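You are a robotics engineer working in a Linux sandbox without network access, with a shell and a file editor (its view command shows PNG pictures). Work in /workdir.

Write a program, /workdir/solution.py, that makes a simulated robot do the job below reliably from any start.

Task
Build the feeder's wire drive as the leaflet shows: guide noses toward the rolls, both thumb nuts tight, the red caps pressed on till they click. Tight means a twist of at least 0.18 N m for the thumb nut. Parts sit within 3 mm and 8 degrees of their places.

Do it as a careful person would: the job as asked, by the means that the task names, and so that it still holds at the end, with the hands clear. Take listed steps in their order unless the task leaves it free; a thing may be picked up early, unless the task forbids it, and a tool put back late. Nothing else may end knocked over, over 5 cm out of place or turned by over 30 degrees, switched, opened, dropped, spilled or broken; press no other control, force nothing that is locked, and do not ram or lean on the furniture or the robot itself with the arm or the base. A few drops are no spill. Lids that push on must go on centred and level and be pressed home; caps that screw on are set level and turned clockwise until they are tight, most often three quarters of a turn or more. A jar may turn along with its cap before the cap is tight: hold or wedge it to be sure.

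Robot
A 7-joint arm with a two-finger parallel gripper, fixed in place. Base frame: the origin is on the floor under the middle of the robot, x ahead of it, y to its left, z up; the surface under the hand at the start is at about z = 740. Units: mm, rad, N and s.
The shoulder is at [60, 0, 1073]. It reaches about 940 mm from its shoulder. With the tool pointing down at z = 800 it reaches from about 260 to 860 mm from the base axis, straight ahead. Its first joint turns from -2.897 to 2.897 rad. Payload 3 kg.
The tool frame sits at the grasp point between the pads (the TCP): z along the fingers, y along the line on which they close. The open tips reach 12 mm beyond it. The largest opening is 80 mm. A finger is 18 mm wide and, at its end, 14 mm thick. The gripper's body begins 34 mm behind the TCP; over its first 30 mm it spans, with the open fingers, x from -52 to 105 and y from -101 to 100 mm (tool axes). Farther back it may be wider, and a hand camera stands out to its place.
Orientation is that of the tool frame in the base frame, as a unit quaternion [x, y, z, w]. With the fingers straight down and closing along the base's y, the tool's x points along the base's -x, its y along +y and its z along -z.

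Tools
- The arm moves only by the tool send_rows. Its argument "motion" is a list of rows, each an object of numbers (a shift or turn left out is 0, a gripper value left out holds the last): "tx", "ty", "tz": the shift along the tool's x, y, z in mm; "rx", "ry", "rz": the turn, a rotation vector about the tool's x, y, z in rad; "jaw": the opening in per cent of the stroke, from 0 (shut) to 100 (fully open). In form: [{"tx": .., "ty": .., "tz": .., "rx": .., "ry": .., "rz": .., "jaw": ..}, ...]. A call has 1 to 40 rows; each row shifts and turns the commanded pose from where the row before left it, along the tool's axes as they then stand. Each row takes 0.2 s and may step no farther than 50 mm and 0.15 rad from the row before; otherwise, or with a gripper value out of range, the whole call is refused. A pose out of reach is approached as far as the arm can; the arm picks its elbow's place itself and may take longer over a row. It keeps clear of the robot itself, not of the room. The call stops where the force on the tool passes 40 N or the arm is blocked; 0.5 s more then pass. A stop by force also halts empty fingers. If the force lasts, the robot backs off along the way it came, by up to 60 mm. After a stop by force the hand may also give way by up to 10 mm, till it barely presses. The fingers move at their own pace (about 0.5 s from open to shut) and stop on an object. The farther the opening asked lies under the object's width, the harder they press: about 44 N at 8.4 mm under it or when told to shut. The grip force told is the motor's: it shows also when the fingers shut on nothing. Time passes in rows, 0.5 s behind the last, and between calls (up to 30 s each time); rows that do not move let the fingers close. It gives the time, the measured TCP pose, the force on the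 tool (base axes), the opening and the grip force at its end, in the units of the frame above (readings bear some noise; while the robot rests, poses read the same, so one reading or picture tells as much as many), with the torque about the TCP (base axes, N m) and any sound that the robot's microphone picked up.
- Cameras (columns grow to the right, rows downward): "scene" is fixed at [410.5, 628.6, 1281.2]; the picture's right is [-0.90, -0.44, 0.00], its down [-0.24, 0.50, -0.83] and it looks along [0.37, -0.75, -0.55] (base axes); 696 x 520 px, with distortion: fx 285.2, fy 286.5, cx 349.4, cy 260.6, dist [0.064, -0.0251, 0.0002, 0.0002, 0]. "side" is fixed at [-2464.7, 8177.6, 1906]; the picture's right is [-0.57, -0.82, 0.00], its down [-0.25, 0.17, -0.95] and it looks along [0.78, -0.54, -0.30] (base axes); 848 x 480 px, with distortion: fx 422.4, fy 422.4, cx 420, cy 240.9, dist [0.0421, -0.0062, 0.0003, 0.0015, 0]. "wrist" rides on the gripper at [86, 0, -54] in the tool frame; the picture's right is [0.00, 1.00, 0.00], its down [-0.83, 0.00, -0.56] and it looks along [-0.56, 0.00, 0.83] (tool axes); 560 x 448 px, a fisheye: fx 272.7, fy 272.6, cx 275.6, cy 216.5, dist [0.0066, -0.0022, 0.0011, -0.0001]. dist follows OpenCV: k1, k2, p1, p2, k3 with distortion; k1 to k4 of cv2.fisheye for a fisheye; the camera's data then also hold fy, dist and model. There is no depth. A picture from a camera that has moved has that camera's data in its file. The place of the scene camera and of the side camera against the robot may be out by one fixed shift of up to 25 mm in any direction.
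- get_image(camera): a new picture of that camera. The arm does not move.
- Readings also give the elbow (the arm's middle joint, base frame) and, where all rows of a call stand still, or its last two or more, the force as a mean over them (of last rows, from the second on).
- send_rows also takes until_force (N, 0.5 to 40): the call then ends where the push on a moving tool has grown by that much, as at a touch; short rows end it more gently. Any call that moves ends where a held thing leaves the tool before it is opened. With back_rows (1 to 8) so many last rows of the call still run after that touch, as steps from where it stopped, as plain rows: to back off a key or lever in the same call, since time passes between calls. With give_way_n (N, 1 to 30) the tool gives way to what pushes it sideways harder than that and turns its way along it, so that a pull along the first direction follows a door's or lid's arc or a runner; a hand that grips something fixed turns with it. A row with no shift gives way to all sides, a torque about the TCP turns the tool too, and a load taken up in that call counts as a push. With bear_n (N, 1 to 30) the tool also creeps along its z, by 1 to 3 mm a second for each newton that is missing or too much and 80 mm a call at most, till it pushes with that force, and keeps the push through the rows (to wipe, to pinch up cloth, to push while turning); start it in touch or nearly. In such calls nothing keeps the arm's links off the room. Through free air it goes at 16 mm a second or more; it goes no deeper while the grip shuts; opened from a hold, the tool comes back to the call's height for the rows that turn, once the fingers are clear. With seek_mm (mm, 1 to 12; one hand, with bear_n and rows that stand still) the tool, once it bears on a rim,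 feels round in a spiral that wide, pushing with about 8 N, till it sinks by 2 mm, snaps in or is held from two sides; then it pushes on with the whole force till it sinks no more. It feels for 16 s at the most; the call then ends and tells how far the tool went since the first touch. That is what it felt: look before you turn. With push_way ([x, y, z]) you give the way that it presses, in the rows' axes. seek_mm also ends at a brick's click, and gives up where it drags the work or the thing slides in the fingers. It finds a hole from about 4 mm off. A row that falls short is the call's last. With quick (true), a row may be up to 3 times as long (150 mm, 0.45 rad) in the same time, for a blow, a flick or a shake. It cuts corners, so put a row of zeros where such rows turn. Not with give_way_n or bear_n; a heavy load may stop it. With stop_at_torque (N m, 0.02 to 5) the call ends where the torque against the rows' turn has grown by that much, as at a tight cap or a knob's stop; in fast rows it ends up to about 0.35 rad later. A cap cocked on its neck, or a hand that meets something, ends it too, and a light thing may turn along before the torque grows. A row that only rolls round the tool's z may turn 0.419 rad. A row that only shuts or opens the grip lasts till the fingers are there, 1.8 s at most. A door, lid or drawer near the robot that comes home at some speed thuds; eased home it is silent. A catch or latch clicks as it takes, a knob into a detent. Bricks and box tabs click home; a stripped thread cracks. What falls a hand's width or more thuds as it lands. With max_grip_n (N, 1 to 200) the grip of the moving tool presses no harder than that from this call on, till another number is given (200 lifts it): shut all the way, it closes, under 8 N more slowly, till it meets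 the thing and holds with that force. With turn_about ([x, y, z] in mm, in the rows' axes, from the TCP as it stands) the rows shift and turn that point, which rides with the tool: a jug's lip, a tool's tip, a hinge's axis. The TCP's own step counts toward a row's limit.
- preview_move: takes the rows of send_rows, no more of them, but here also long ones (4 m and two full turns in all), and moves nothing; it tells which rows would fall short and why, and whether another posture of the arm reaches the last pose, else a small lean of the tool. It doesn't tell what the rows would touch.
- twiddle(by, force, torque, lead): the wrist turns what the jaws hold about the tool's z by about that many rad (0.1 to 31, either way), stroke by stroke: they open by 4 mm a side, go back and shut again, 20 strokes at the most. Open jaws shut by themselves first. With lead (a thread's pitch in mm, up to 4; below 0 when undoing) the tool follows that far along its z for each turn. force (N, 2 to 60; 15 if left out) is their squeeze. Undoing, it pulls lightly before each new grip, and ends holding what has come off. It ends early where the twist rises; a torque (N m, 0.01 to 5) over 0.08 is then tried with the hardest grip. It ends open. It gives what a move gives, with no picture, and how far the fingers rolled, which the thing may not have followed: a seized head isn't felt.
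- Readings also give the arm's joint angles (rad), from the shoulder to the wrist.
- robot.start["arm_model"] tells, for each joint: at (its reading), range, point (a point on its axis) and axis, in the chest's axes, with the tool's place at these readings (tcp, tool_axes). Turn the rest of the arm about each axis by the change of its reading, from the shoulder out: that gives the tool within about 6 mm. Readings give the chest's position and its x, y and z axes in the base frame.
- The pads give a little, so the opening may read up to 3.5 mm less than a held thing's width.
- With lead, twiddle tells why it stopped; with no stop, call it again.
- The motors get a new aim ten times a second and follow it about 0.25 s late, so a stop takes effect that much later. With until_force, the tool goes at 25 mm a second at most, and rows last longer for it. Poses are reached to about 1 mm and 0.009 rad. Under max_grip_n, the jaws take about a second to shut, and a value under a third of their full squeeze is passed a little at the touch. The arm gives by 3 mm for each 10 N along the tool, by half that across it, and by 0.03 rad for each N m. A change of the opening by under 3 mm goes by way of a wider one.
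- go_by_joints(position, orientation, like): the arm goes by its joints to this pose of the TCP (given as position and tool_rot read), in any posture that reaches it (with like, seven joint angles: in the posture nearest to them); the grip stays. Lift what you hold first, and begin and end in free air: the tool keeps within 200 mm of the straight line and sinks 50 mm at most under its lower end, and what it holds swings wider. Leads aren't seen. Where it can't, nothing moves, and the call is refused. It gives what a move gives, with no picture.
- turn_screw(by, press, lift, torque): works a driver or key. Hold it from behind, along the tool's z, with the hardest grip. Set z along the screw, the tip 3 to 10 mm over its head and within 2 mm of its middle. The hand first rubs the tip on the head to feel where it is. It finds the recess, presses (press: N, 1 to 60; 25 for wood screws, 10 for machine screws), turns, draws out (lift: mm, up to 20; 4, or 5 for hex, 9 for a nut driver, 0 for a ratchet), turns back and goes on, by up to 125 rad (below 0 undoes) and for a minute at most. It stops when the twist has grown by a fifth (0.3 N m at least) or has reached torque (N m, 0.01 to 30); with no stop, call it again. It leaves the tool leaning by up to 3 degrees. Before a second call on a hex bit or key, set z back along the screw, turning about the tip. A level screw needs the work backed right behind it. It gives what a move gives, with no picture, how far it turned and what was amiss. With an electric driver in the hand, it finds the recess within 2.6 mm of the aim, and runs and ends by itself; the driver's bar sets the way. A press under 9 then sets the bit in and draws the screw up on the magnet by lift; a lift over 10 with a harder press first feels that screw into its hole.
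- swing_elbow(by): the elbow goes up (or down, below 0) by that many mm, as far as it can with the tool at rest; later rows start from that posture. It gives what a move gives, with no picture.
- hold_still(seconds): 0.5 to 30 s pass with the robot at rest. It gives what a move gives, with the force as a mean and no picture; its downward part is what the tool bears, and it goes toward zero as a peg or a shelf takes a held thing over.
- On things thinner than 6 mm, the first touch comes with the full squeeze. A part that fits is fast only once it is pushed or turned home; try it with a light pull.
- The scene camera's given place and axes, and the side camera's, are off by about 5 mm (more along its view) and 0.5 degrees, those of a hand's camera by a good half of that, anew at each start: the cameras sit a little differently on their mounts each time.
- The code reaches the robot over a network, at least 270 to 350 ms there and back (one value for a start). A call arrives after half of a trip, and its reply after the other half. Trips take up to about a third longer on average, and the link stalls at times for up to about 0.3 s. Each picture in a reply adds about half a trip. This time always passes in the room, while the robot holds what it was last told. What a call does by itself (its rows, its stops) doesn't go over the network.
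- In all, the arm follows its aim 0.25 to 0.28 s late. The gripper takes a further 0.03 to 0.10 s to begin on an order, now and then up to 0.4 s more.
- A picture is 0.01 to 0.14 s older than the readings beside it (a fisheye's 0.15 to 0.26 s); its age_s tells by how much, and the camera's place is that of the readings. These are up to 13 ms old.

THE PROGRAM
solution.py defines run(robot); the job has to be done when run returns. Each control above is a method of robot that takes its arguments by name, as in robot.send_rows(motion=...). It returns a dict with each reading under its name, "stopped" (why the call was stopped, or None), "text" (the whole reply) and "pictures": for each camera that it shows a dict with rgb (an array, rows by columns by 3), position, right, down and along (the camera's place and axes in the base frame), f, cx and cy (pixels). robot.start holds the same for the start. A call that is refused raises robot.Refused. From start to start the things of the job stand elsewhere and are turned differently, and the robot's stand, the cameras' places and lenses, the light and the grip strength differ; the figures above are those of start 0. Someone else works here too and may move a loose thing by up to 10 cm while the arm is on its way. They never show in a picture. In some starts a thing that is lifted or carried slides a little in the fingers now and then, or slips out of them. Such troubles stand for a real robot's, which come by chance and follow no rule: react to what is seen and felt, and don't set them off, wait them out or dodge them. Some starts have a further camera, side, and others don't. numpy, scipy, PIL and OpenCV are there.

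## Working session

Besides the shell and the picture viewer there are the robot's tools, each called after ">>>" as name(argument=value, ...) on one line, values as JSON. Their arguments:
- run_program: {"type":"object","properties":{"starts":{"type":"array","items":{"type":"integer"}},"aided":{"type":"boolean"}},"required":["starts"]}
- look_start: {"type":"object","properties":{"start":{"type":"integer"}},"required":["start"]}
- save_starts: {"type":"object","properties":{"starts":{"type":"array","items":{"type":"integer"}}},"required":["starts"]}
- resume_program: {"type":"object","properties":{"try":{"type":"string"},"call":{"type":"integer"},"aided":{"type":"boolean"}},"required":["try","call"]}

Start 0 reads:
time: 0.0
position: [400.4, -220.6, 1051.0]
tool_rot: [0.0, 1.0, 0.0, 0.0]
force: [0.4, -0.7, 0.3]
wrist_torque: [0.06, 0.01, 0.04]
gripper_width: 80.0
finger_force: 0.1
joint angles: [-0.138, -0.449, -0.417, 2.546, -0.208, 1.019, -0.407]
elbow: [-12.6, -24.6, 1392.3]
chest position: [0.0, 0.1, 1073.0]
chest axes: [[1.0, 0.0, 0.0], [0.0, 1.0, 0.0], [0.0, 0.0, 1.0]]
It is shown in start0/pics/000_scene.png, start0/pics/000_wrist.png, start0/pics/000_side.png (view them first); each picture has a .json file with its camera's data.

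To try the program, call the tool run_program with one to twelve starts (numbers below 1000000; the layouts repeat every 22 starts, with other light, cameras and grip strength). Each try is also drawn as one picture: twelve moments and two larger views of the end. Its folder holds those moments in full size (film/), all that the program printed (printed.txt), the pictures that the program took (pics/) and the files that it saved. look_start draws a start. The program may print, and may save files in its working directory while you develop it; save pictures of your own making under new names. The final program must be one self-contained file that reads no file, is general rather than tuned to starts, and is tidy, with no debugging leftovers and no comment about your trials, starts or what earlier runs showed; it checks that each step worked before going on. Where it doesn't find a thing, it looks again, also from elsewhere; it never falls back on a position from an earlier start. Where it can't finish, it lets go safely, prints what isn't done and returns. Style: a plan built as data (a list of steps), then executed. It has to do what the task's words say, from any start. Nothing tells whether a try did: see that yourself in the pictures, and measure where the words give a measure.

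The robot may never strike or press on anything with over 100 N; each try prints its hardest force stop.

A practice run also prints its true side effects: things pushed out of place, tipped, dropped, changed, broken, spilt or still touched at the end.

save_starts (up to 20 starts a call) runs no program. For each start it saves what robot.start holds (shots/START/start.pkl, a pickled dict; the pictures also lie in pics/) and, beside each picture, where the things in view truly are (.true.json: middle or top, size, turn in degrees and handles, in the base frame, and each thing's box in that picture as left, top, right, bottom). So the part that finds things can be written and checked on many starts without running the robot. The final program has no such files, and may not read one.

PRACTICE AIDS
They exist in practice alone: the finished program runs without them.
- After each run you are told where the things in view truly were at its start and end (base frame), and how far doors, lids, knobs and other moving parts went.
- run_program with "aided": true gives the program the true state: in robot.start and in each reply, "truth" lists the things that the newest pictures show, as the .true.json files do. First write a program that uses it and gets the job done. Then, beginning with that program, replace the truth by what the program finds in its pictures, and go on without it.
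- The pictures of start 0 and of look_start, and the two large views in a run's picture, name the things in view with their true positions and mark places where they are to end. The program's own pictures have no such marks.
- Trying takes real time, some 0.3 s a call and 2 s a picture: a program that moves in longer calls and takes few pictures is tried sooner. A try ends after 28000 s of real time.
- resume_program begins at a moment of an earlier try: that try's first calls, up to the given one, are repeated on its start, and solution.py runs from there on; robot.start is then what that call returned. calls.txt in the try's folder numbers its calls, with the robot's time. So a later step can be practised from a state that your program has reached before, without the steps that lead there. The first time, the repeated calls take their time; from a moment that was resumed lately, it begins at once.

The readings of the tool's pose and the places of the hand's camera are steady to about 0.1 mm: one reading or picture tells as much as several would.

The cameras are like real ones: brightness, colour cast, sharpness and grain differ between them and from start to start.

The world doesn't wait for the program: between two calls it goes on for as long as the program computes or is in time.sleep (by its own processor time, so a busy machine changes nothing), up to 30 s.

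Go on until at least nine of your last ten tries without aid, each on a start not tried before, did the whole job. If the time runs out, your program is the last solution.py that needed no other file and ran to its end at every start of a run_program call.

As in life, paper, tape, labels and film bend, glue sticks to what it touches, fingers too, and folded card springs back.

```bash
cd /workdir; ls -laR . | head -60; cat start0/pics/*.json
```

```text
.:
total 16
drwxr-xr-x  4 agent agent 4096 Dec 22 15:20 .
drwxr-xr-x 22 root  root  4096 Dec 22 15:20 ..
drwxr-xr-x  2 agent agent 4096 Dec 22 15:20 pics
drwxr-xr-x  3 agent agent 4096 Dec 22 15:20 start0

./pics:
total 8
drwxr-xr-x 2 agent agent 4096 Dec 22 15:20 .
drwxr-xr-x 4 agent agent 4096 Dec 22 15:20 ..

./start0:
total 12
drwxr-xr-x 3 agent agent 4096 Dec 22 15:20 .
drwxr-xr-x 4 agent agent 4096 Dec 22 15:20 ..
drwxr-xr-x 2 agent agent 4096 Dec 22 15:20 pics

./start0/pics:
total 1264
drwxr-xr-x 2 agent agent   4096 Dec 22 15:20 .
drwxr-xr-x 3 agent agent   4096 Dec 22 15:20 ..
-rw-r--r-- 1 agent agent    273 Jan  1  1970 000_scene.json
-rw-r--r-- 1 agent agent 434410 Jan  1  1970 000_scene.png
-rw-r--r-- 1 agent agent    277 Jan  1  1970 000_side.json
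-rw-r--r-- 1 agent agent 528118 Jan  1  1970 000_side.png
-rw-r--r-- 1 agent agent    273 Jan  1  1970 000_wrist.json
-rw-r--r-- 1 agent agent 305065 Jan  1  1970 000_wrist.png
{"position": [410.5, 628.6, 1281.2], "right": [-0.8968, -0.4425, 0.0], "down": [-0.245, 0.4964, -0.8328], "along": [0.3685, -0.7468, -0.5536], "f": 285.2, "cx": 349.4, "cy": 260.6, "fy": 286.5, "dist": [0.064, -0.0251, 0.0002, 0.0002, 0], "model": "radial", "age_s": 0.038}{"position": [-2464.7, 8177.6, 1906.0], "right": [-0.5694, -0.822, 0.0], "down": [-0.2488, 0.1724, -0.9531], "along": [0.7835, -0.5427, -0.3027], "f": 422.4, "cx": 420.0, "cy": 240.9, "fy": 422.4, "dist": [0.0421, -0.0062, 0.0003, 0.0015, 0], "model": "radial", "age_s": 0.048}{"position": [314.8, -220.2, 1105.3], "right": [0.0007, 1.0, -0.0004], "down": [0.8272, -0.0004, 0.5619], "along": [0.5619, -0.0007, -0.8272], "f": 272.7, "cx": 275.6, "cy": 216.5, "fy": 272.6, "dist": [0.0066, -0.0022, 0.0011, -0.0001], "model": "fisheye", "age_s": 0.196}
```

View /workdir/start0/pics/000_scene.png

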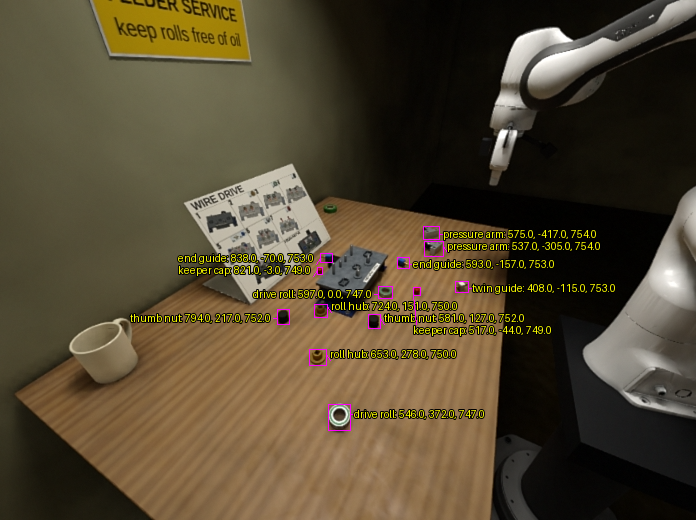

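View /workdir/start0/pics/000_wrist.png

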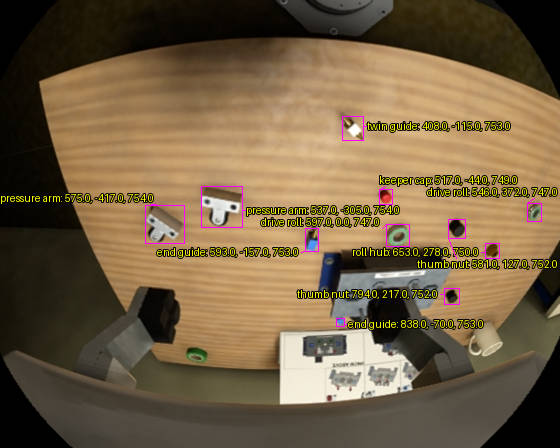

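View /workdir/start0/pics/000_side.png

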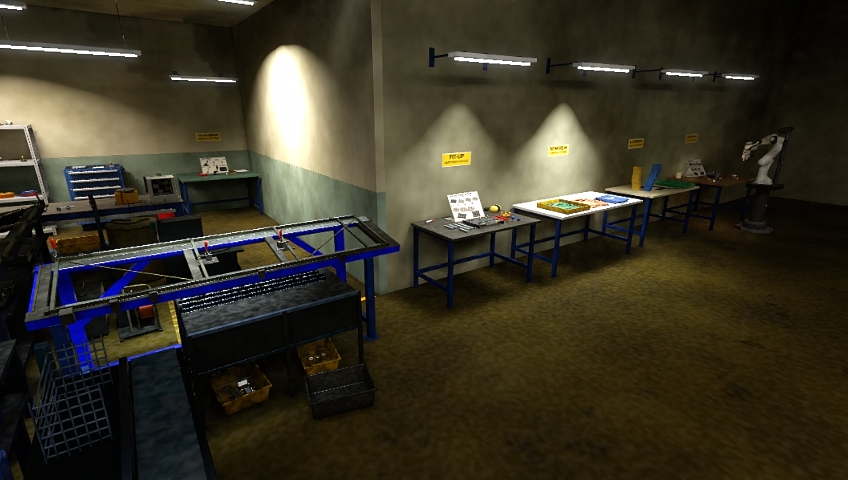

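>>> save_starts(starts=[0,1,2,3,4,5,6,7,8,9,10,11])

```text
shots/0: start.pkl, pics/000_scene.true.json, pics/000_wrist.true.json, pics/000_side.true.json
shots/1: start.pkl, pics/000_scene.true.json, pics/000_wrist.true.json, pics/000_side.true.json
shots/2: start.pkl, pics/000_scene.true.json, pics/000_wrist.true.json, pics/000_side.true.json
shots/3: start.pkl, pics/000_scene.true.json, pics/000_wrist.true.json, pics/000_side.true.json
shots/4: start.pkl, pics/000_scene.true.json, pics/000_wrist.true.json, pics/000_side.true.json
shots/5: start.pkl, pics/000_scene.true.json, pics/000_wrist.true.json, pics/000_side.true.json
shots/6: start.pkl, pics/000_scene.true.json, pics/000_wrist.true.json, pics/000_side.true.json
shots/7: start.pkl, pics/000_scene.true.json, pics/000_wrist.true.json, pics/000_side.true.json
shots/8: start.pkl, pics/000_scene.true.json, pics/000_wrist.true.json, pics/000_side.true.json
shots/9: start.pkl, pics/000_scene.true.json, pics/000_wrist.true.json, pics/000_side.true.json
shots/10: start.pkl, pics/000_scene.true.json, pics/000_wrist.true.json, pics/000_side.true.json
shots/11: start.pkl, pics/000_scene.true.json, pics/000_wrist.true.json, pics/000_side.true.json
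```

>>> look_start(start=1)

```text
time: 0.0
position: [436.3, 21.3, 1100.0]
tool_rot: [0.0, 1.0, 0.0, 0.0]
force: [1.2, -0.3, 0.7]
wrist_torque: [0.01, 0.02, 0.01]
gripper_width: 80.2
finger_force: 0.0
joint angles: [0.038, -0.553, 0.016, 2.536, 0.009, 1.159, 0.049]
elbow: [-32.1, -2.1, 1385.8]
chest position: [0.1, 0.1, 1073.2]
chest axes: [[1.0, 0.0, 0.0], [0.0, 1.0, 0.0], [0.0, 0.0, 1.0]]
pictures: runs/002_start1/pics/000_scene.png, runs/002_start1/pics/000_wrist.png, runs/002_start1/pics/000_side.png
```

```bash
cd /workdir; cat shots/0/pics/000_scene.true.json; echo; cat shots/0/pics/000_wrist.true.json; echo; python3 -c "
import pickle
d=pickle.load(open('shots/0/start.pkl','rb'))
for k,v in d.items():
    if k=='pictures':
        for c,p in v.items(): print(c,{a:(b if a!='rgb' else b.shape) for a,b in p.items()})
    else: print(k,v)
"; nproc; free -g; python3 -c "import cv2,scipy,numpy;print(cv2.__version__,scipy.__version__,numpy.__version__)"; pip list 2>/dev/null
```

```text
{"time_s": 0.0, "things": [{"name": "roll hub", "centre": [653.0, 278.0, 750.0], "size": [34.0, 34.0, 20.0], "yaw": 0.0, "tilt": 0, "foot_top_z": [740.0, 760.0], "box": [309, 349, 326, 365]}, {"name": "drive roll", "centre": [597.0, 0.0, 747.0], "size": [40.0, 40.0, 14.0], "yaw": -134.0, "tilt": 0, "foot_top_z": [740.0, 754.0], "box": [378, 286, 392, 298]}, {"name": "end guide", "centre": [593.0, -157.0, 753.0], "size": [40.0, 14.0, 26.0], "yaw": 167.0, "tilt": 0, "foot_top_z": [740.0, 766.0], "box": [397, 257, 409, 268]}, {"name": "pressure arm", "centre": [537.0, -305.0, 754.0], "size": [58.0, 53.0, 29.0], "yaw": 76.0, "tilt": 0, "foot_top_z": [740.0, 769.0], "box": [424, 241, 443, 256]}, {"name": "roll hub", "centre": [724.0, 151.0, 750.0], "size": [34.0, 34.0, 20.0], "yaw": -52.0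, "tilt": 0, "foot_top_z": [740.0, 760.0], "box": [314, 304, 327, 317]}, {"name": "drive roll", "centre": [546.0, 372.0, 747.0], "size": [40.0, 40.0, 14.0], "yaw": 148.0, "tilt": 0, "foot_top_z": [740.0, 754.0], "box": [328, 404, 350, 430]}, {"name": "end guide", "centre": [838.0, -70.0, 753.0], "size": [40.0, 14.0, 26.0], "yaw": 24.0, "tilt": 0, "foot_top_z": [740.0, 766.0], "box": [320, 253, 332, 262]}, {"name": "pressure arm", "centre": [575.0, -417.0, 754.0], "size": [58.0, 53.0, 29.0], "yaw": 48.0, "tilt": 0, "foot_top_z": [740.0, 769.0], "box": [423, 226, 439, 239]}, {"name": "twin guide", "centre": [408.0, -115.0, 753.0], "size": [42.0, 14.0, 26.0], "yaw": 46.0, "tilt": 0, "foot_top_z": [740.0, 766.0], "box": [455, 281, 468, 292]}, {"name": "thumb nut", "centre": [794.0, 217.0, 752.0], "size": [28.0, 28.0, 24.0], "yaw": -159.0, "tilt": 0, "foot_top_z": [740.0, 764.0], "box": [277, 309, 289, 324]}, {"name": "keeper cap", "centre": [821.0, -3.0, 749.0], "size": [18.0, 18.0, 18.0], "yaw": 179.0, "tilt": 0, "foot_top_z": [740.0, 758.0], "box": [317, 267, 322, 274]}, {"name": "thumb nut", "centre": [581.0, 127.0, 752.0], "size": [28.0, 28.0, 24.0], "yaw": -138.0, "tilt": 0, "foot_top_z": [740.0, 764.0], "box": [368, 314, 380, 328]}, {"name": "keeper cap", "centre": [517.0, -44.0, 749.0], "size": [18.0, 18.0, 18.0], "yaw": 139.0, "tilt": 0, "foot_top_z": [740.0, 758.0], "box": [413, 287, 420, 295]}]}
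{"time_s": 0.0, "things": [{"name": "roll hub", "centre": [653.0, 278.0, 750.0], "size": [34.0, 34.0, 20.0], "yaw": 0.0, "tilt": 0, "foot_top_z": [740.0, 760.0], "box": [485, 243, 499, 258]}, {"name": "drive roll", "centre": [597.0, 0.0, 747.0], "size": [40.0, 40.0, 14.0], "yaw": -134.0, "tilt": 0, "foot_top_z": [740.0, 754.0], "box": [386, 224, 409, 246]}, {"name": "end guide", "centre": [593.0, -157.0, 753.0], "size": [40.0, 14.0, 26.0], "yaw": 167.0, "tilt": 0, "foot_top_z": [740.0, 766.0], "box": [305, 228, 318, 251]}, {"name": "pressure arm", "centre": [537.0, -305.0, 754.0], "size": [58.0, 53.0, 29.0], "yaw": 76.0, "tilt": 0, "foot_top_z": [740.0, 769.0], "box": [201, 186, 242, 227]}, {"name": "roll hub", "centre": [724.0, 151.0, 750.0], "size": [34.0, 34.0, 20.0], "yaw": -52.0, "tilt": 0, "foot_top_z": [740.0, 760.0]}, {"name": "drive roll", "centre": [546.0, 372.0, 747.0], "size": [40.0, 40.0, 14.0], "yaw": 148.0, "tilt": 0, "foot_top_z": [740.0, 754.0], "box": [527, 203, 541, 221]}, {"name": "end guide", "centre": [838.0, -70.0, 753.0], "size": [40.0, 14.0, 26.0], "yaw": 24.0, "tilt": 0, "foot_top_z": [740.0, 766.0], "box": [336, 318, 344, 326]}, {"name": "pressure arm", "centre": [575.0, -417.0, 754.0], "size": [58.0, 53.0, 29.0], "yaw": 48.0, "tilt": 0, "foot_top_z": [740.0, 769.0], "box": [145, 205, 184, 243]}, {"name": "twin guide", "centre": [408.0, -115.0, 753.0], "size": [42.0, 14.0, 26.0], "yaw": 46.0, "tilt": 0, "foot_top_z": [740.0, 766.0], "box": [342, 116, 363, 140]}, {"name": "thumb nut", "centre": [794.0, 217.0, 752.0], "size": [28.0, 28.0, 24.0], "yaw": -159.0, "tilt": 0, "foot_top_z": [740.0, 764.0], "box": [444, 288, 459, 304]}, {"name": "keeper cap", "centre": [821.0, -3.0, 749.0], "size": [18.0, 18.0, 18.0], "yaw": 179.0, "tilt": 0, "foot_top_z":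 [740.0, 758.0]}, {"name": "thumb nut", "centre": [581.0, 127.0, 752.0], "size": [28.0, 28.0, 24.0], "yaw": -138.0, "tilt": 0, "foot_top_z": [740.0, 764.0], "box": [448, 219, 465, 238]}, {"name": "keeper cap", "centre": [517.0, -44.0, 749.0], "size": [18.0, 18.0, 18.0], "yaw": 139.0, "tilt": 0, "foot_top_z": [740.0, 758.0], "box": [379, 189, 392, 204]}]}
stopped None
text time: 0.0
position: [400.4, -220.6, 1051.0]
tool_rot: [0.0, 1.0, 0.0, 0.0]
force: [0.4, -0.7, 0.3]
wrist_torque: [0.06, 0.01, 0.04]
gripper_width: 80.0
finger_force: 0.1
joint angles: [-0.138, -0.449, -0.417, 2.546, -0.208, 1.019, -0.407]
elbow: [-12.6, -24.6, 1392.3]
chest position: [0.0, 0.1, 1073.0]
chest axes: [[1.0, 0.0, 0.0], [0.0, 1.0, 0.0], [0.0, 0.0, 1.0]]
time 0.0
position [400.4, -220.6, 1051.0]
tool_rot [0.0, 1.0, 0.0, 0.0]
force [0.4, -0.7, 0.3]
wrist_torque [0.06, 0.01, 0.04]
gripper_width 80.0
finger_force 0.1
joint angles [-0.138, -0.449, -0.417, 2.546, -0.208, 1.019, -0.407]
elbow [-12.6, -24.6, 1392.3]
chest position [0.0, 0.1, 1073.0]
chest axes [[1.0, 0.0, 0.0], [0.0, 1.0, 0.0], [0.0, 0.0, 1.0]]
scene {'position': array([ 410.5,  628.6, 1281.2]), 'right': array([-0.8968, -0.4425,  0.    ]), 'down': array([-0.245 ,  0.4964, -0.8328]), 'along': array([ 0.3685, -0.7468, -0.5536]), 'f': 285.2, 'cx': 349.4, 'cy': 260.6, 'fy': 286.5, 'dist': array([ 0.064 , -0.0251,  0.0002,  0.0002,  0.    ]), 'model': 'radial', 'age_s': 0.038, 'rgb': (520, 696, 3)}
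wrist {'position': array([ 314.8, -220.2, 1105.3]), 'right': array([ 7.e-04,  1.e+00, -4.e-04]), 'down': array([ 8.272e-01, -4.000e-04,  5.619e-01]), 'along': array([ 5.619e-01, -7.000e-04, -8.272e-01]), 'f': 272.7, 'cx': 275.6, 'cy': 216.5, 'fy': 272.6, 'dist': array([ 0.0066, -0.0022,  0.0011, -0.0001]), 'model': 'fisheye', 'age_s': 0.196, 'rgb': (448, 560, 3)}
side {'position': array([-2464.7,  8177.6,  1906. ]), 'right': array([-0.5694, -0.822 ,  0.    ]), 'down': array([-0.2488,  0.1724, -0.9531]), 'along': array([ 0.7835, -0.5427, -0.3027]), 'f': 422.4, 'cx': 420.0, 'cy': 240.9, 'fy': 422.4, 'dist': array([ 0.0421, -0.0062,  0.0003,  0.0015,  0.    ]), 'model': 'radial', 'age_s': 0.048, 'rgb': (480, 848, 3)}
arm_model {'at': [-0.13753, -0.4482, -0.41678, 2.54644, -0.20752, 1.0191, -0.40701], 'range': [[-2.86234, 2.86234], [-1.72788, 1.72788], [-2.86234, 2.86234], [0.10472, 3.03687], [-2.86234, 2.86234], [-0.57596, 3.12414], [-3.64774, 2.07694]], 'point': [[60.0, 0.0, 0.0], [60.0, 0.0, 0.0], [-75.7, 18.8, 284.8], [-12.9, -23.6, 317.5], [319.5, -185.5, 185.0], [319.5, -185.5, 185.0], [400.3, -220.4, 78.0]], 'axis': [[0.0, 0.0, 1.0], [0.1371, 0.9906, 0.0], [-0.4293, 0.0594, 0.9012], [0.4867, 0.8558, 0.1754], [0.782, -0.3373, -0.5241], [0.3961, 0.9182, 0.0], [0.0, 0.0, -1.0]], 'slides': [False, False, False, False, False, False, False], 'tcp': [400.3, -220.4, -22.0], 'tool_axes': [[-1.0, 0.0001, 0.0], [0.0001, 1.0, 0.0], [0.0, 0.0, -1.0]]}
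2
               total        used        free      shared  buff/cache   available
Mem:               3           0           3           0           0           3
Swap:              0           0           0
4.12.0 1.16.1 2.3.5
```

View /workdir/runs/002_start1/pics/000_scene.png

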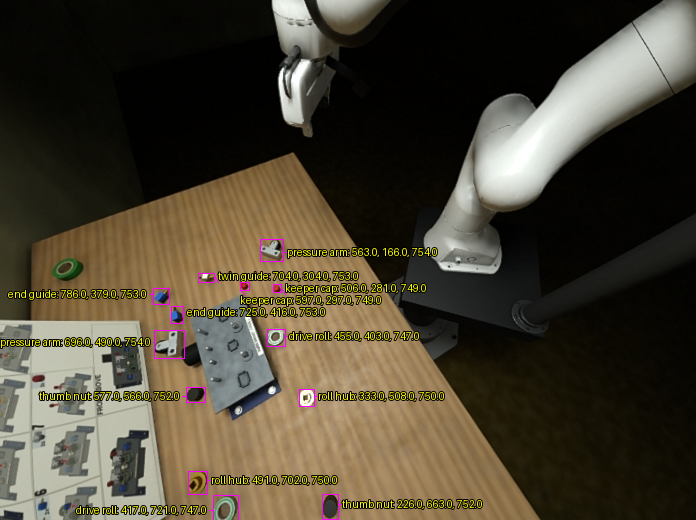

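View /workdir/runs/002_start1/pics/000_wrist.png

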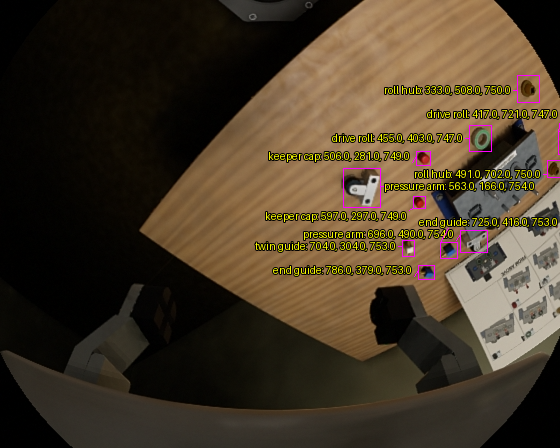

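>>> save_starts(starts=[12,13,14,15,16,17,18,19,20,21,22,23])

```text
shots/12: start.pkl, pics/000_scene.true.json, pics/000_wrist.true.json, pics/000_side.true.json
shots/13: start.pkl, pics/000_scene.true.json, pics/000_wrist.true.json, pics/000_side.true.json
shots/14: start.pkl, pics/000_scene.true.json, pics/000_wrist.true.json
shots/15: start.pkl, pics/000_scene.true.json, pics/000_wrist.true.json, pics/000_side.true.json
shots/16: start.pkl, pics/000_scene.true.json, pics/000_wrist.true.json, pics/000_side.true.json
shots/17: start.pkl, pics/000_scene.true.json, pics/000_wrist.true.json, pics/000_side.true.json
shots/18: start.pkl, pics/000_scene.true.json, pics/000_wrist.true.json, pics/000_side.true.json
shots/19: start.pkl, pics/000_scene.true.json, pics/000_wrist.true.json, pics/000_side.true.json
shots/20: start.pkl, pics/000_scene.true.json, pics/000_wrist.true.json, pics/000_side.true.json
shots/21: start.pkl, pics/000_scene.true.json, pics/000_wrist.true.json, pics/000_side.true.json
shots/22: start.pkl, pics/000_scene.true.json, pics/000_wrist.true.json, pics/000_side.true.json
shots/23: start.pkl, pics/000_scene.true.json, pics/000_wrist.true.json, pics/000_side.true.json
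```

```bash
cd /workdir; mkdir -p tmp; cat > mont.py <<'E'
import cv2,numpy as np,sys
def mont(files,out,cols,w):
    ims=[]
    for f in files:
        im=cv2.imread(f) if isinstance(f,str) else f
        ims.append(im)
    h=int(w*ims[0].shape[0]/ims[0].shape[1])
    ims=[cv2.resize(i,(w,h),interpolation=cv2.INTER_AREA if w<i.shape[1] else cv2.INTER_CUBIC) for i in ims]
    while len(ims)%cols: ims.append(np.zeros_like(ims[0]))
    cv2.imwrite(out,np.vstack([np.hstack(ims[i:i+cols]) for i in range(0,len(ims),cols)]))
if __name__=='__main__':
    mont(sys.argv[4:],sys.argv[1],int(sys.argv[2]),int(sys.argv[3]))
E
python3 mont.py tmp/a.png 4 480 $(for i in 0 1 2 3 4 5 6 7 8 9 10 11; do echo shots/$i/pics/000_scene.png; done)
python3 mont.py tmp/b.png 4 480 $(for i in 0 1 2 3 4 5 6 7 8 9 10 11; do echo shots/$i/pics/000_wrist.png; done)
python3 - <<'E'
import json,pickle,numpy as np
for s in range(24):
    d=pickle.load(open(f'shots/{s}/start.pkl','rb'))
    T={}
    for c in d['pictures']:
        for t in json.load(open(f'shots/{s}/pics/000_{c}.true.json'))['things']:
            T[(t['name'],tuple(t['centre']))]=t
    r=[np.hypot(*k[1][:2]) for k in T]
    a=[np.degrees(np.arctan2(k[1][1],k[1][0]-60)) for k in T]
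    w=d['pictures']['wrist']
    print(s,d['position'],d['tool_rot'],d['chest position'],len(T),'r',int(min(r)),int(max(r)),'ang',int(min(a)),int(max(a)),'z',set(t['foot_top_z'][0] for t in T.values()),set(t['tilt'] for t in T.values()),w['rgb'].shape,w['f'],d['pictures']['scene']['position'],d['pictures']['scene']['f'])
    print('   ',sorted(set((t['name'],tuple(t['size'])) for t in T.values())))
E
```

```text
0 [400.4, -220.6, 1051.0] [0.0, 1.0, 0.0, 0.0] [0.0, 0.1, 1073.0] 13 r 423 840 ang -38 37 z {740.0} {0} (448, 560, 3) 272.7 [ 410.5  628.6 1281.2] 285.2
    [('drive roll', (40.0, 40.0, 14.0)), ('end guide', (40.0, 14.0, 26.0)), ('keeper cap', (18.0, 18.0, 18.0)), ('pressure arm', (58.0, 53.0, 29.0)), ('roll hub', (34.0, 34.0, 20.0)), ('thumb nut', (28.0, 28.0, 24.0)), ('twin guide', (42.0, 14.0, 26.0))]
1 [436.3, 21.3, 1100.0] [0.0, 1.0, 0.0, 0.0] [0.1, 0.1, 1073.2] 13 r 578 872 ang 18 75 z {740.0} {0} (448, 560, 3) 272.7 [ 223.7  486.8 1432. ] 255.5
    [('drive roll', (40.0, 40.0, 14.0)), ('end guide', (40.0, 14.0, 26.0)), ('keeper cap', (18.0, 18.0, 18.0)), ('pressure arm', (58.0, 53.0, 29.0)), ('roll hub', (34.0, 34.0, 20.0)), ('thumb nut', (28.0, 28.0, 24.0)), ('twin guide', (42.0, 14.0, 26.0))]
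2 [390.6, 312.7, 1023.3] [0.0, 1.0, 0.0, 0.0] [-0.0, -0.1, 1073.1] 13 r 505 878 ang 15 80 z {740.0} {0} (448, 560, 3) 272.7 [ 393.8  640.7 1430.7] 299.3
    [('drive roll', (40.0, 40.0, 14.0)), ('end guide', (40.0, 14.0, 26.0)), ('keeper cap', (18.0, 18.0, 18.0)), ('pressure arm', (58.0, 53.0, 29.0)), ('roll hub', (34.0, 34.0, 20.0)), ('thumb nut', (28.0, 28.0, 24.0)), ('twin guide', (42.0, 14.0, 26.0))]
3 [460.7, -151.6, 1051.1] [0.0, 1.0, 0.0, 0.0] [-0.1, 0.1, 1073.0] 12 r 543 885 ang -20 34 z {740.0} {0} (448, 560, 3) 272.7 [ 407.7  484.  1434.7] 333.7
    [('drive roll', (40.0, 40.0, 14.0)), ('end guide', (40.0, 14.0, 26.0)), ('keeper cap', (18.0, 18.0, 18.0)), ('pressure arm', (58.0, 53.0, 29.0)), ('roll hub', (34.0, 34.0, 20.0)), ('thumb nut', (28.0, 28.0, 24.0)), ('twin guide', (42.0, 14.0, 26.0))]
4 [475.0, -134.4, 1082.5] [0.0, 1.0, 0.0, 0.0] [0.1, -0.1, 1072.9] 12 r 473 840 ang -29 33 z {740.0} {0} (448, 560, 3) 272.7 [ 414.9  483.3 1279.2] 276.6
    [('drive roll', (40.0, 40.0, 14.0)), ('end guide', (40.0, 14.0, 26.0)), ('keeper cap', (18.0, 18.0, 18.0)), ('pressure arm', (58.0, 53.0, 29.0)), ('roll hub', (34.0, 34.0, 20.0)), ('thumb nut', (28.0, 28.0, 24.0)), ('twin guide', (42.0, 14.0, 26.0))]
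5 [368.0, -281.6, 1108.7] [0.0, 1.0, 0.0, 0.0] [0.0, 0.1, 1073.0] 13 r 465 889 ang -28 23 z {740.0} {0} (448, 560, 3) 272.7 [ 238.   481.8 1284.4] 321.0
    [('drive roll', (40.0, 40.0, 14.0)), ('end guide', (40.0, 14.0, 26.0)), ('keeper cap', (18.0, 18.0, 18.0)), ('pressure arm', (58.0, 53.0, 29.0)), ('roll hub', (34.0, 34.0, 20.0)), ('thumb nut', (28.0, 28.0, 24.0)), ('twin guide', (42.0, 14.0, 26.0))]
6 [450.6, -240.1, 1034.7] [-0.001, 1.0, 0.0, 0.0] [0.1, 0.1, 1072.9] 13 r 532 866 ang -16 39 z {740.0} {0} (448, 560, 3) 272.7 [ 403.7  628.3 1438.8] 286.0
    [('drive roll', (40.0, 40.0, 14.0)), ('end guide', (40.0, 14.0, 26.0)), ('keeper cap', (18.0, 18.0, 18.0)), ('pressure arm', (58.0, 53.0, 29.0)), ('roll hub', (34.0, 34.0, 20.0)), ('thumb nut', (28.0, 28.0, 24.0)), ('twin guide', (42.0, 14.0, 26.0))]
7 [413.1, -138.5, 1079.8] [0.0, 1.0, 0.0, 0.0] [0.0, 0.2, 1072.9] 13 r 461 849 ang -30 30 z {740.0} {0} (448, 560, 3) 272.7 [ 403.9  478.4 1278.8] 267.3
    [('drive roll', (40.0, 40.0, 14.0)), ('end guide', (40.0, 14.0, 26.0)), ('keeper cap', (18.0, 18.0, 18.0)), ('pressure arm', (58.0, 53.0, 29.0)), ('roll hub', (34.0, 34.0, 20.0)), ('thumb nut', (28.0, 28.0, 24.0)), ('twin guide', (42.0, 14.0, 26.0))]
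8 [472.1, 52.8, 1050.2] [0.0, 1.0, 0.0, 0.0] [-0.2, 0.0, 1073.0] 13 r 499 870 ang 34 86 z {740.0} {0} (448, 560, 3) 272.7 [ 219.5  636.5 1431.9] 255.5
    [('drive roll', (40.0, 40.0, 14.0)), ('end guide', (40.0, 14.0, 26.0)), ('keeper cap', (18.0, 18.0, 18.0)), ('pressure arm', (58.0, 53.0, 29.0)), ('roll hub', (34.0, 34.0, 20.0)), ('thumb nut', (28.0, 28.0, 24.0)), ('twin guide', (42.0, 14.0, 26.0))]
9 [101.4, 495.9, 1072.1] [0.0, 1.0, 0.0, 0.0] [0.0, -0.1, 1073.0] 13 r 482 897 ang 34 84 z {740.0} {0} (448, 560, 3) 272.7 [ 395.1  646.9 1429. ] 256.8
    [('drive roll', (40.0, 40.0, 14.0)), ('end guide', (40.0, 14.0, 26.0)), ('keeper cap', (18.0, 18.0, 18.0)), ('pressure arm', (58.0, 53.0, 29.0)), ('roll hub', (34.0, 34.0, 20.0)), ('thumb nut', (28.0, 28.0, 24.0)), ('twin guide', (42.0, 14.0, 26.0))]
10 [374.1, -112.6, 1117.7] [0.0, 1.0, 0.0, 0.0] [0.0, 0.0, 1073.1] 13 r 372 856 ang -16 38 z {740.0} {0} (448, 560, 3) 272.7 [ 403.9 -630.7 1436.3] 276.7
    [('drive roll', (40.0, 40.0, 14.0)), ('end guide', (40.0, 14.0, 26.0)), ('keeper cap', (18.0, 18.0, 18.0)), ('pressure arm', (58.0, 53.0, 29.0)), ('roll hub', (34.0, 34.0, 20.0)), ('thumb nut', (28.0, 28.0, 24.0)), ('twin guide', (42.0, 14.0, 26.0))]
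11 [477.7, 261.1, 1030.2] [0.0, 1.0, 0.0, 0.0] [-0.2, -0.1, 1072.9] 13 r 426 860 ang -31 27 z {740.0} {0} (448, 560, 3) 272.7 [ 233.7 -486.5 1436. ] 293.8
    [('drive roll', (40.0, 40.0, 14.0)), ('end guide', (40.0, 14.0, 26.0)), ('keeper cap', (18.0, 18.0, 18.0)), ('pressure arm', (58.0, 53.0, 29.0)), ('roll hub', (34.0, 34.0, 20.0)), ('thumb nut', (28.0, 28.0, 24.0)), ('twin guide', (42.0, 14.0, 26.0))]
12 [421.0, 295.1, 1105.3] [-0.001, 1.0, 0.0, 0.0] [0.1, 0.0, 1073.0] 13 r 480 828 ang -25 33 z {740.0} {0} (448, 560, 3) 272.7 [ 223.8 -629.7 1437.2] 291.3
    [('drive roll', (40.0, 40.0, 14.0)), ('end guide', (40.0, 14.0, 26.0)), ('keeper cap', (18.0, 18.0, 18.0)), ('pressure arm', (58.0, 53.0, 29.0)), ('roll hub', (34.0, 34.0, 20.0)), ('thumb nut', (28.0, 28.0, 24.0)), ('twin guide', (42.0, 14.0, 26.0))]
13 [373.1, -155.8, 1084.7] [0.0, 1.0, 0.0, 0.0] [0.1, 0.1, 1073.0] 13 r 433 908 ang -34 38 z {740.0} {0} (448, 560, 3) 272.7 [ 396.1 -631.7 1435.4] 301.9
    [('drive roll', (40.0, 40.0, 14.0)), ('end guide', (40.0, 14.0, 26.0)), ('keeper cap', (18.0, 18.0, 18.0)), ('pressure arm', (58.0, 53.0, 29.0)), ('roll hub', (34.0, 34.0, 20.0)), ('thumb nut', (28.0, 28.0, 24.0)), ('twin guide', (42.0, 14.0, 26.0))]
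14 [369.2, -314.6, 1102.7] [0.0, 1.0, 0.0, 0.0] [-0.0, 0.1, 1072.9] 13 r 442 851 ang -76 -18 z {740.0} {0} (448, 560, 3) 272.7 [ 394.8 -496.1 1429.1] 332.7
    [('drive roll', (40.0, 40.0, 14.0)), ('end guide', (40.0, 14.0, 26.0)), ('keeper cap', (18.0, 18.0, 18.0)), ('pressure arm', (58.0, 53.0, 29.0)), ('roll hub', (34.0, 34.0, 20.0)), ('thumb nut', (28.0, 28.0, 24.0)), ('twin guide', (42.0, 14.0, 26.0))]
15 [346.5, 151.1, 1068.8] [0.0, 1.0, 0.0, 0.0] [0.0, -0.1, 1073.1] 13 r 557 895 ang 32 82 z {740.0} {0} (448, 560, 3) 272.7 [  63.1  495.1 1432.1] 307.7
    [('drive roll', (40.0, 40.0, 14.0)), ('end guide', (40.0, 14.0, 26.0)), ('keeper cap', (18.0, 18.0, 18.0)), ('pressure arm', (58.0, 53.0, 29.0)), ('roll hub', (34.0, 34.0, 20.0)), ('thumb nut', (28.0, 28.0, 24.0)), ('twin guide', (42.0, 14.0, 26.0))]
16 [394.6, -282.2, 1054.7] [0.0, 1.0, 0.0, 0.0] [0.0, -0.0, 1073.1] 13 r 511 934 ang -27 29 z {740.0} {0} (448, 560, 3) 272.7 [  61.3  632.9 1437.2] 292.1
    [('drive roll', (40.0, 40.0, 14.0)), ('end guide', (40.0, 14.0, 26.0)), ('keeper cap', (18.0, 18.0, 18.0)), ('pressure arm', (58.0, 53.0, 29.0)), ('roll hub', (34.0, 34.0, 20.0)), ('thumb nut', (28.0, 28.0, 24.0)), ('twin guide', (42.0, 14.0, 26.0))]
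17 [155.6, 424.6, 1078.2] [0.0, 1.0, 0.0, 0.0] [0.1, 0.2, 1072.8] 13 r 464 837 ang 30 77 z {740.0} {0} (448, 560, 3) 272.7 [ 223.6  643.6 1429.4] 338.8
    [('drive roll', (40.0, 40.0, 14.0)), ('end guide', (40.0, 14.0, 26.0)), ('keeper cap', (18.0, 18.0, 18.0)), ('pressure arm', (58.0, 53.0, 29.0)), ('roll hub', (34.0, 34.0, 20.0)), ('thumb nut', (28.0, 28.0, 24.0)), ('twin guide', (42.0, 14.0, 26.0))]
18 [447.6, 114.7, 1069.6] [0.0, 1.0, 0.0, 0.0] [0.1, -0.1, 1073.1] 12 r 382 908 ang -48 6 z {740.0} {0} (448, 560, 3) 272.7 [ 399.5 -484.8 1432.8] 289.4
    [('drive roll', (40.0, 40.0, 14.0)), ('end guide', (40.0, 14.0, 26.0)), ('keeper cap', (18.0, 18.0, 18.0)), ('pressure arm', (58.0, 53.0, 29.0)), ('roll hub', (34.0, 34.0, 20.0)), ('thumb nut', (28.0, 28.0, 24.0)), ('twin guide', (42.0, 14.0, 26.0))]
19 [452.7, 287.7, 1023.4] [0.0, 1.0, 0.0, 0.0] [-0.1, 0.1, 1073.1] 13 r 510 807 ang 10 75 z {740.0} {0} (448, 560, 3) 272.7 [ 222.8  636.  1272.2] 257.5
    [('drive roll', (40.0, 40.0, 14.0)), ('end guide', (40.0, 14.0, 26.0)), ('keeper cap', (18.0, 18.0, 18.0)), ('pressure arm', (58.0, 53.0, 29.0)), ('roll hub', (34.0, 34.0, 20.0)), ('thumb nut', (28.0, 28.0, 24.0)), ('twin guide', (42.0, 14.0, 26.0))]
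20 [392.8, 118.9, 1061.0] [0.0, 1.0, 0.0, 0.0] [0.1, 0.2, 1072.9] 13 r 425 924 ang -30 32 z {740.0} {0} (448, 560, 3) 272.7 [ 409.9  491.8 1431.5] 278.6
    [('drive roll', (40.0, 40.0, 14.0)), ('end guide', (40.0, 14.0, 26.0)), ('keeper cap', (18.0, 18.0, 18.0)), ('pressure arm', (58.0, 53.0, 29.0)), ('roll hub', (34.0, 34.0, 20.0)), ('thumb nut', (28.0, 28.0, 24.0)), ('twin guide', (42.0, 14.0, 26.0))]
21 [113.0, -433.4, 1081.8] [0.0, 1.0, 0.0, 0.0] [0.1, -0.1, 1073.0] 13 r 471 778 ang -85 -15 z {740.0} {0} (448, 560, 3) 272.7 [ 219.  -634.  1273.4] 278.7
    [('drive roll', (40.0, 40.0, 14.0)), ('end guide', (40.0, 14.0, 26.0)), ('keeper cap', (18.0, 18.0, 18.0)), ('pressure arm', (58.0, 53.0, 29.0)), ('roll hub', (34.0, 34.0, 20.0)), ('thumb nut', (28.0, 28.0, 24.0)), ('twin guide', (42.0, 14.0, 26.0))]
22 [355.2, -280.6, 1099.8] [0.0, 1.0, 0.0, 0.0] [0.0, -0.1, 1072.9] 13 r 423 840 ang -38 37 z {740.0} {0} (448, 560, 3) 272.7 [ 413.6  632.3 1439.3] 302.6
    [('drive roll', (40.0, 40.0, 14.0)), ('end guide', (40.0, 14.0, 26.0)), ('keeper cap', (18.0, 18.0, 18.0)), ('pressure arm', (58.0, 53.0, 29.0)), ('roll hub', (34.0, 34.0, 20.0)), ('thumb nut', (28.0, 28.0, 24.0)), ('twin guide', (42.0, 14.0, 26.0))]
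23 [485.9, 29.2, 1103.7] [0.0, 1.0, 0.0, 0.0] [0.1, 0.0, 1072.9] 13 r 578 872 ang 18 75 z {740.0} {0} (448, 560, 3) 272.7 [ 230.5  489.8 1432.4] 256.0
    [('drive roll', (40.0, 40.0, 14.0)), ('end guide', (40.0, 14.0, 26.0)), ('keeper cap', (18.0, 18.0, 18.0)), ('pressure arm', (58.0, 53.0, 29.0)), ('roll hub', (34.0, 34.0, 20.0)), ('thumb nut', (28.0, 28.0, 24.0)), ('twin guide', (42.0, 14.0, 26.0))]
```

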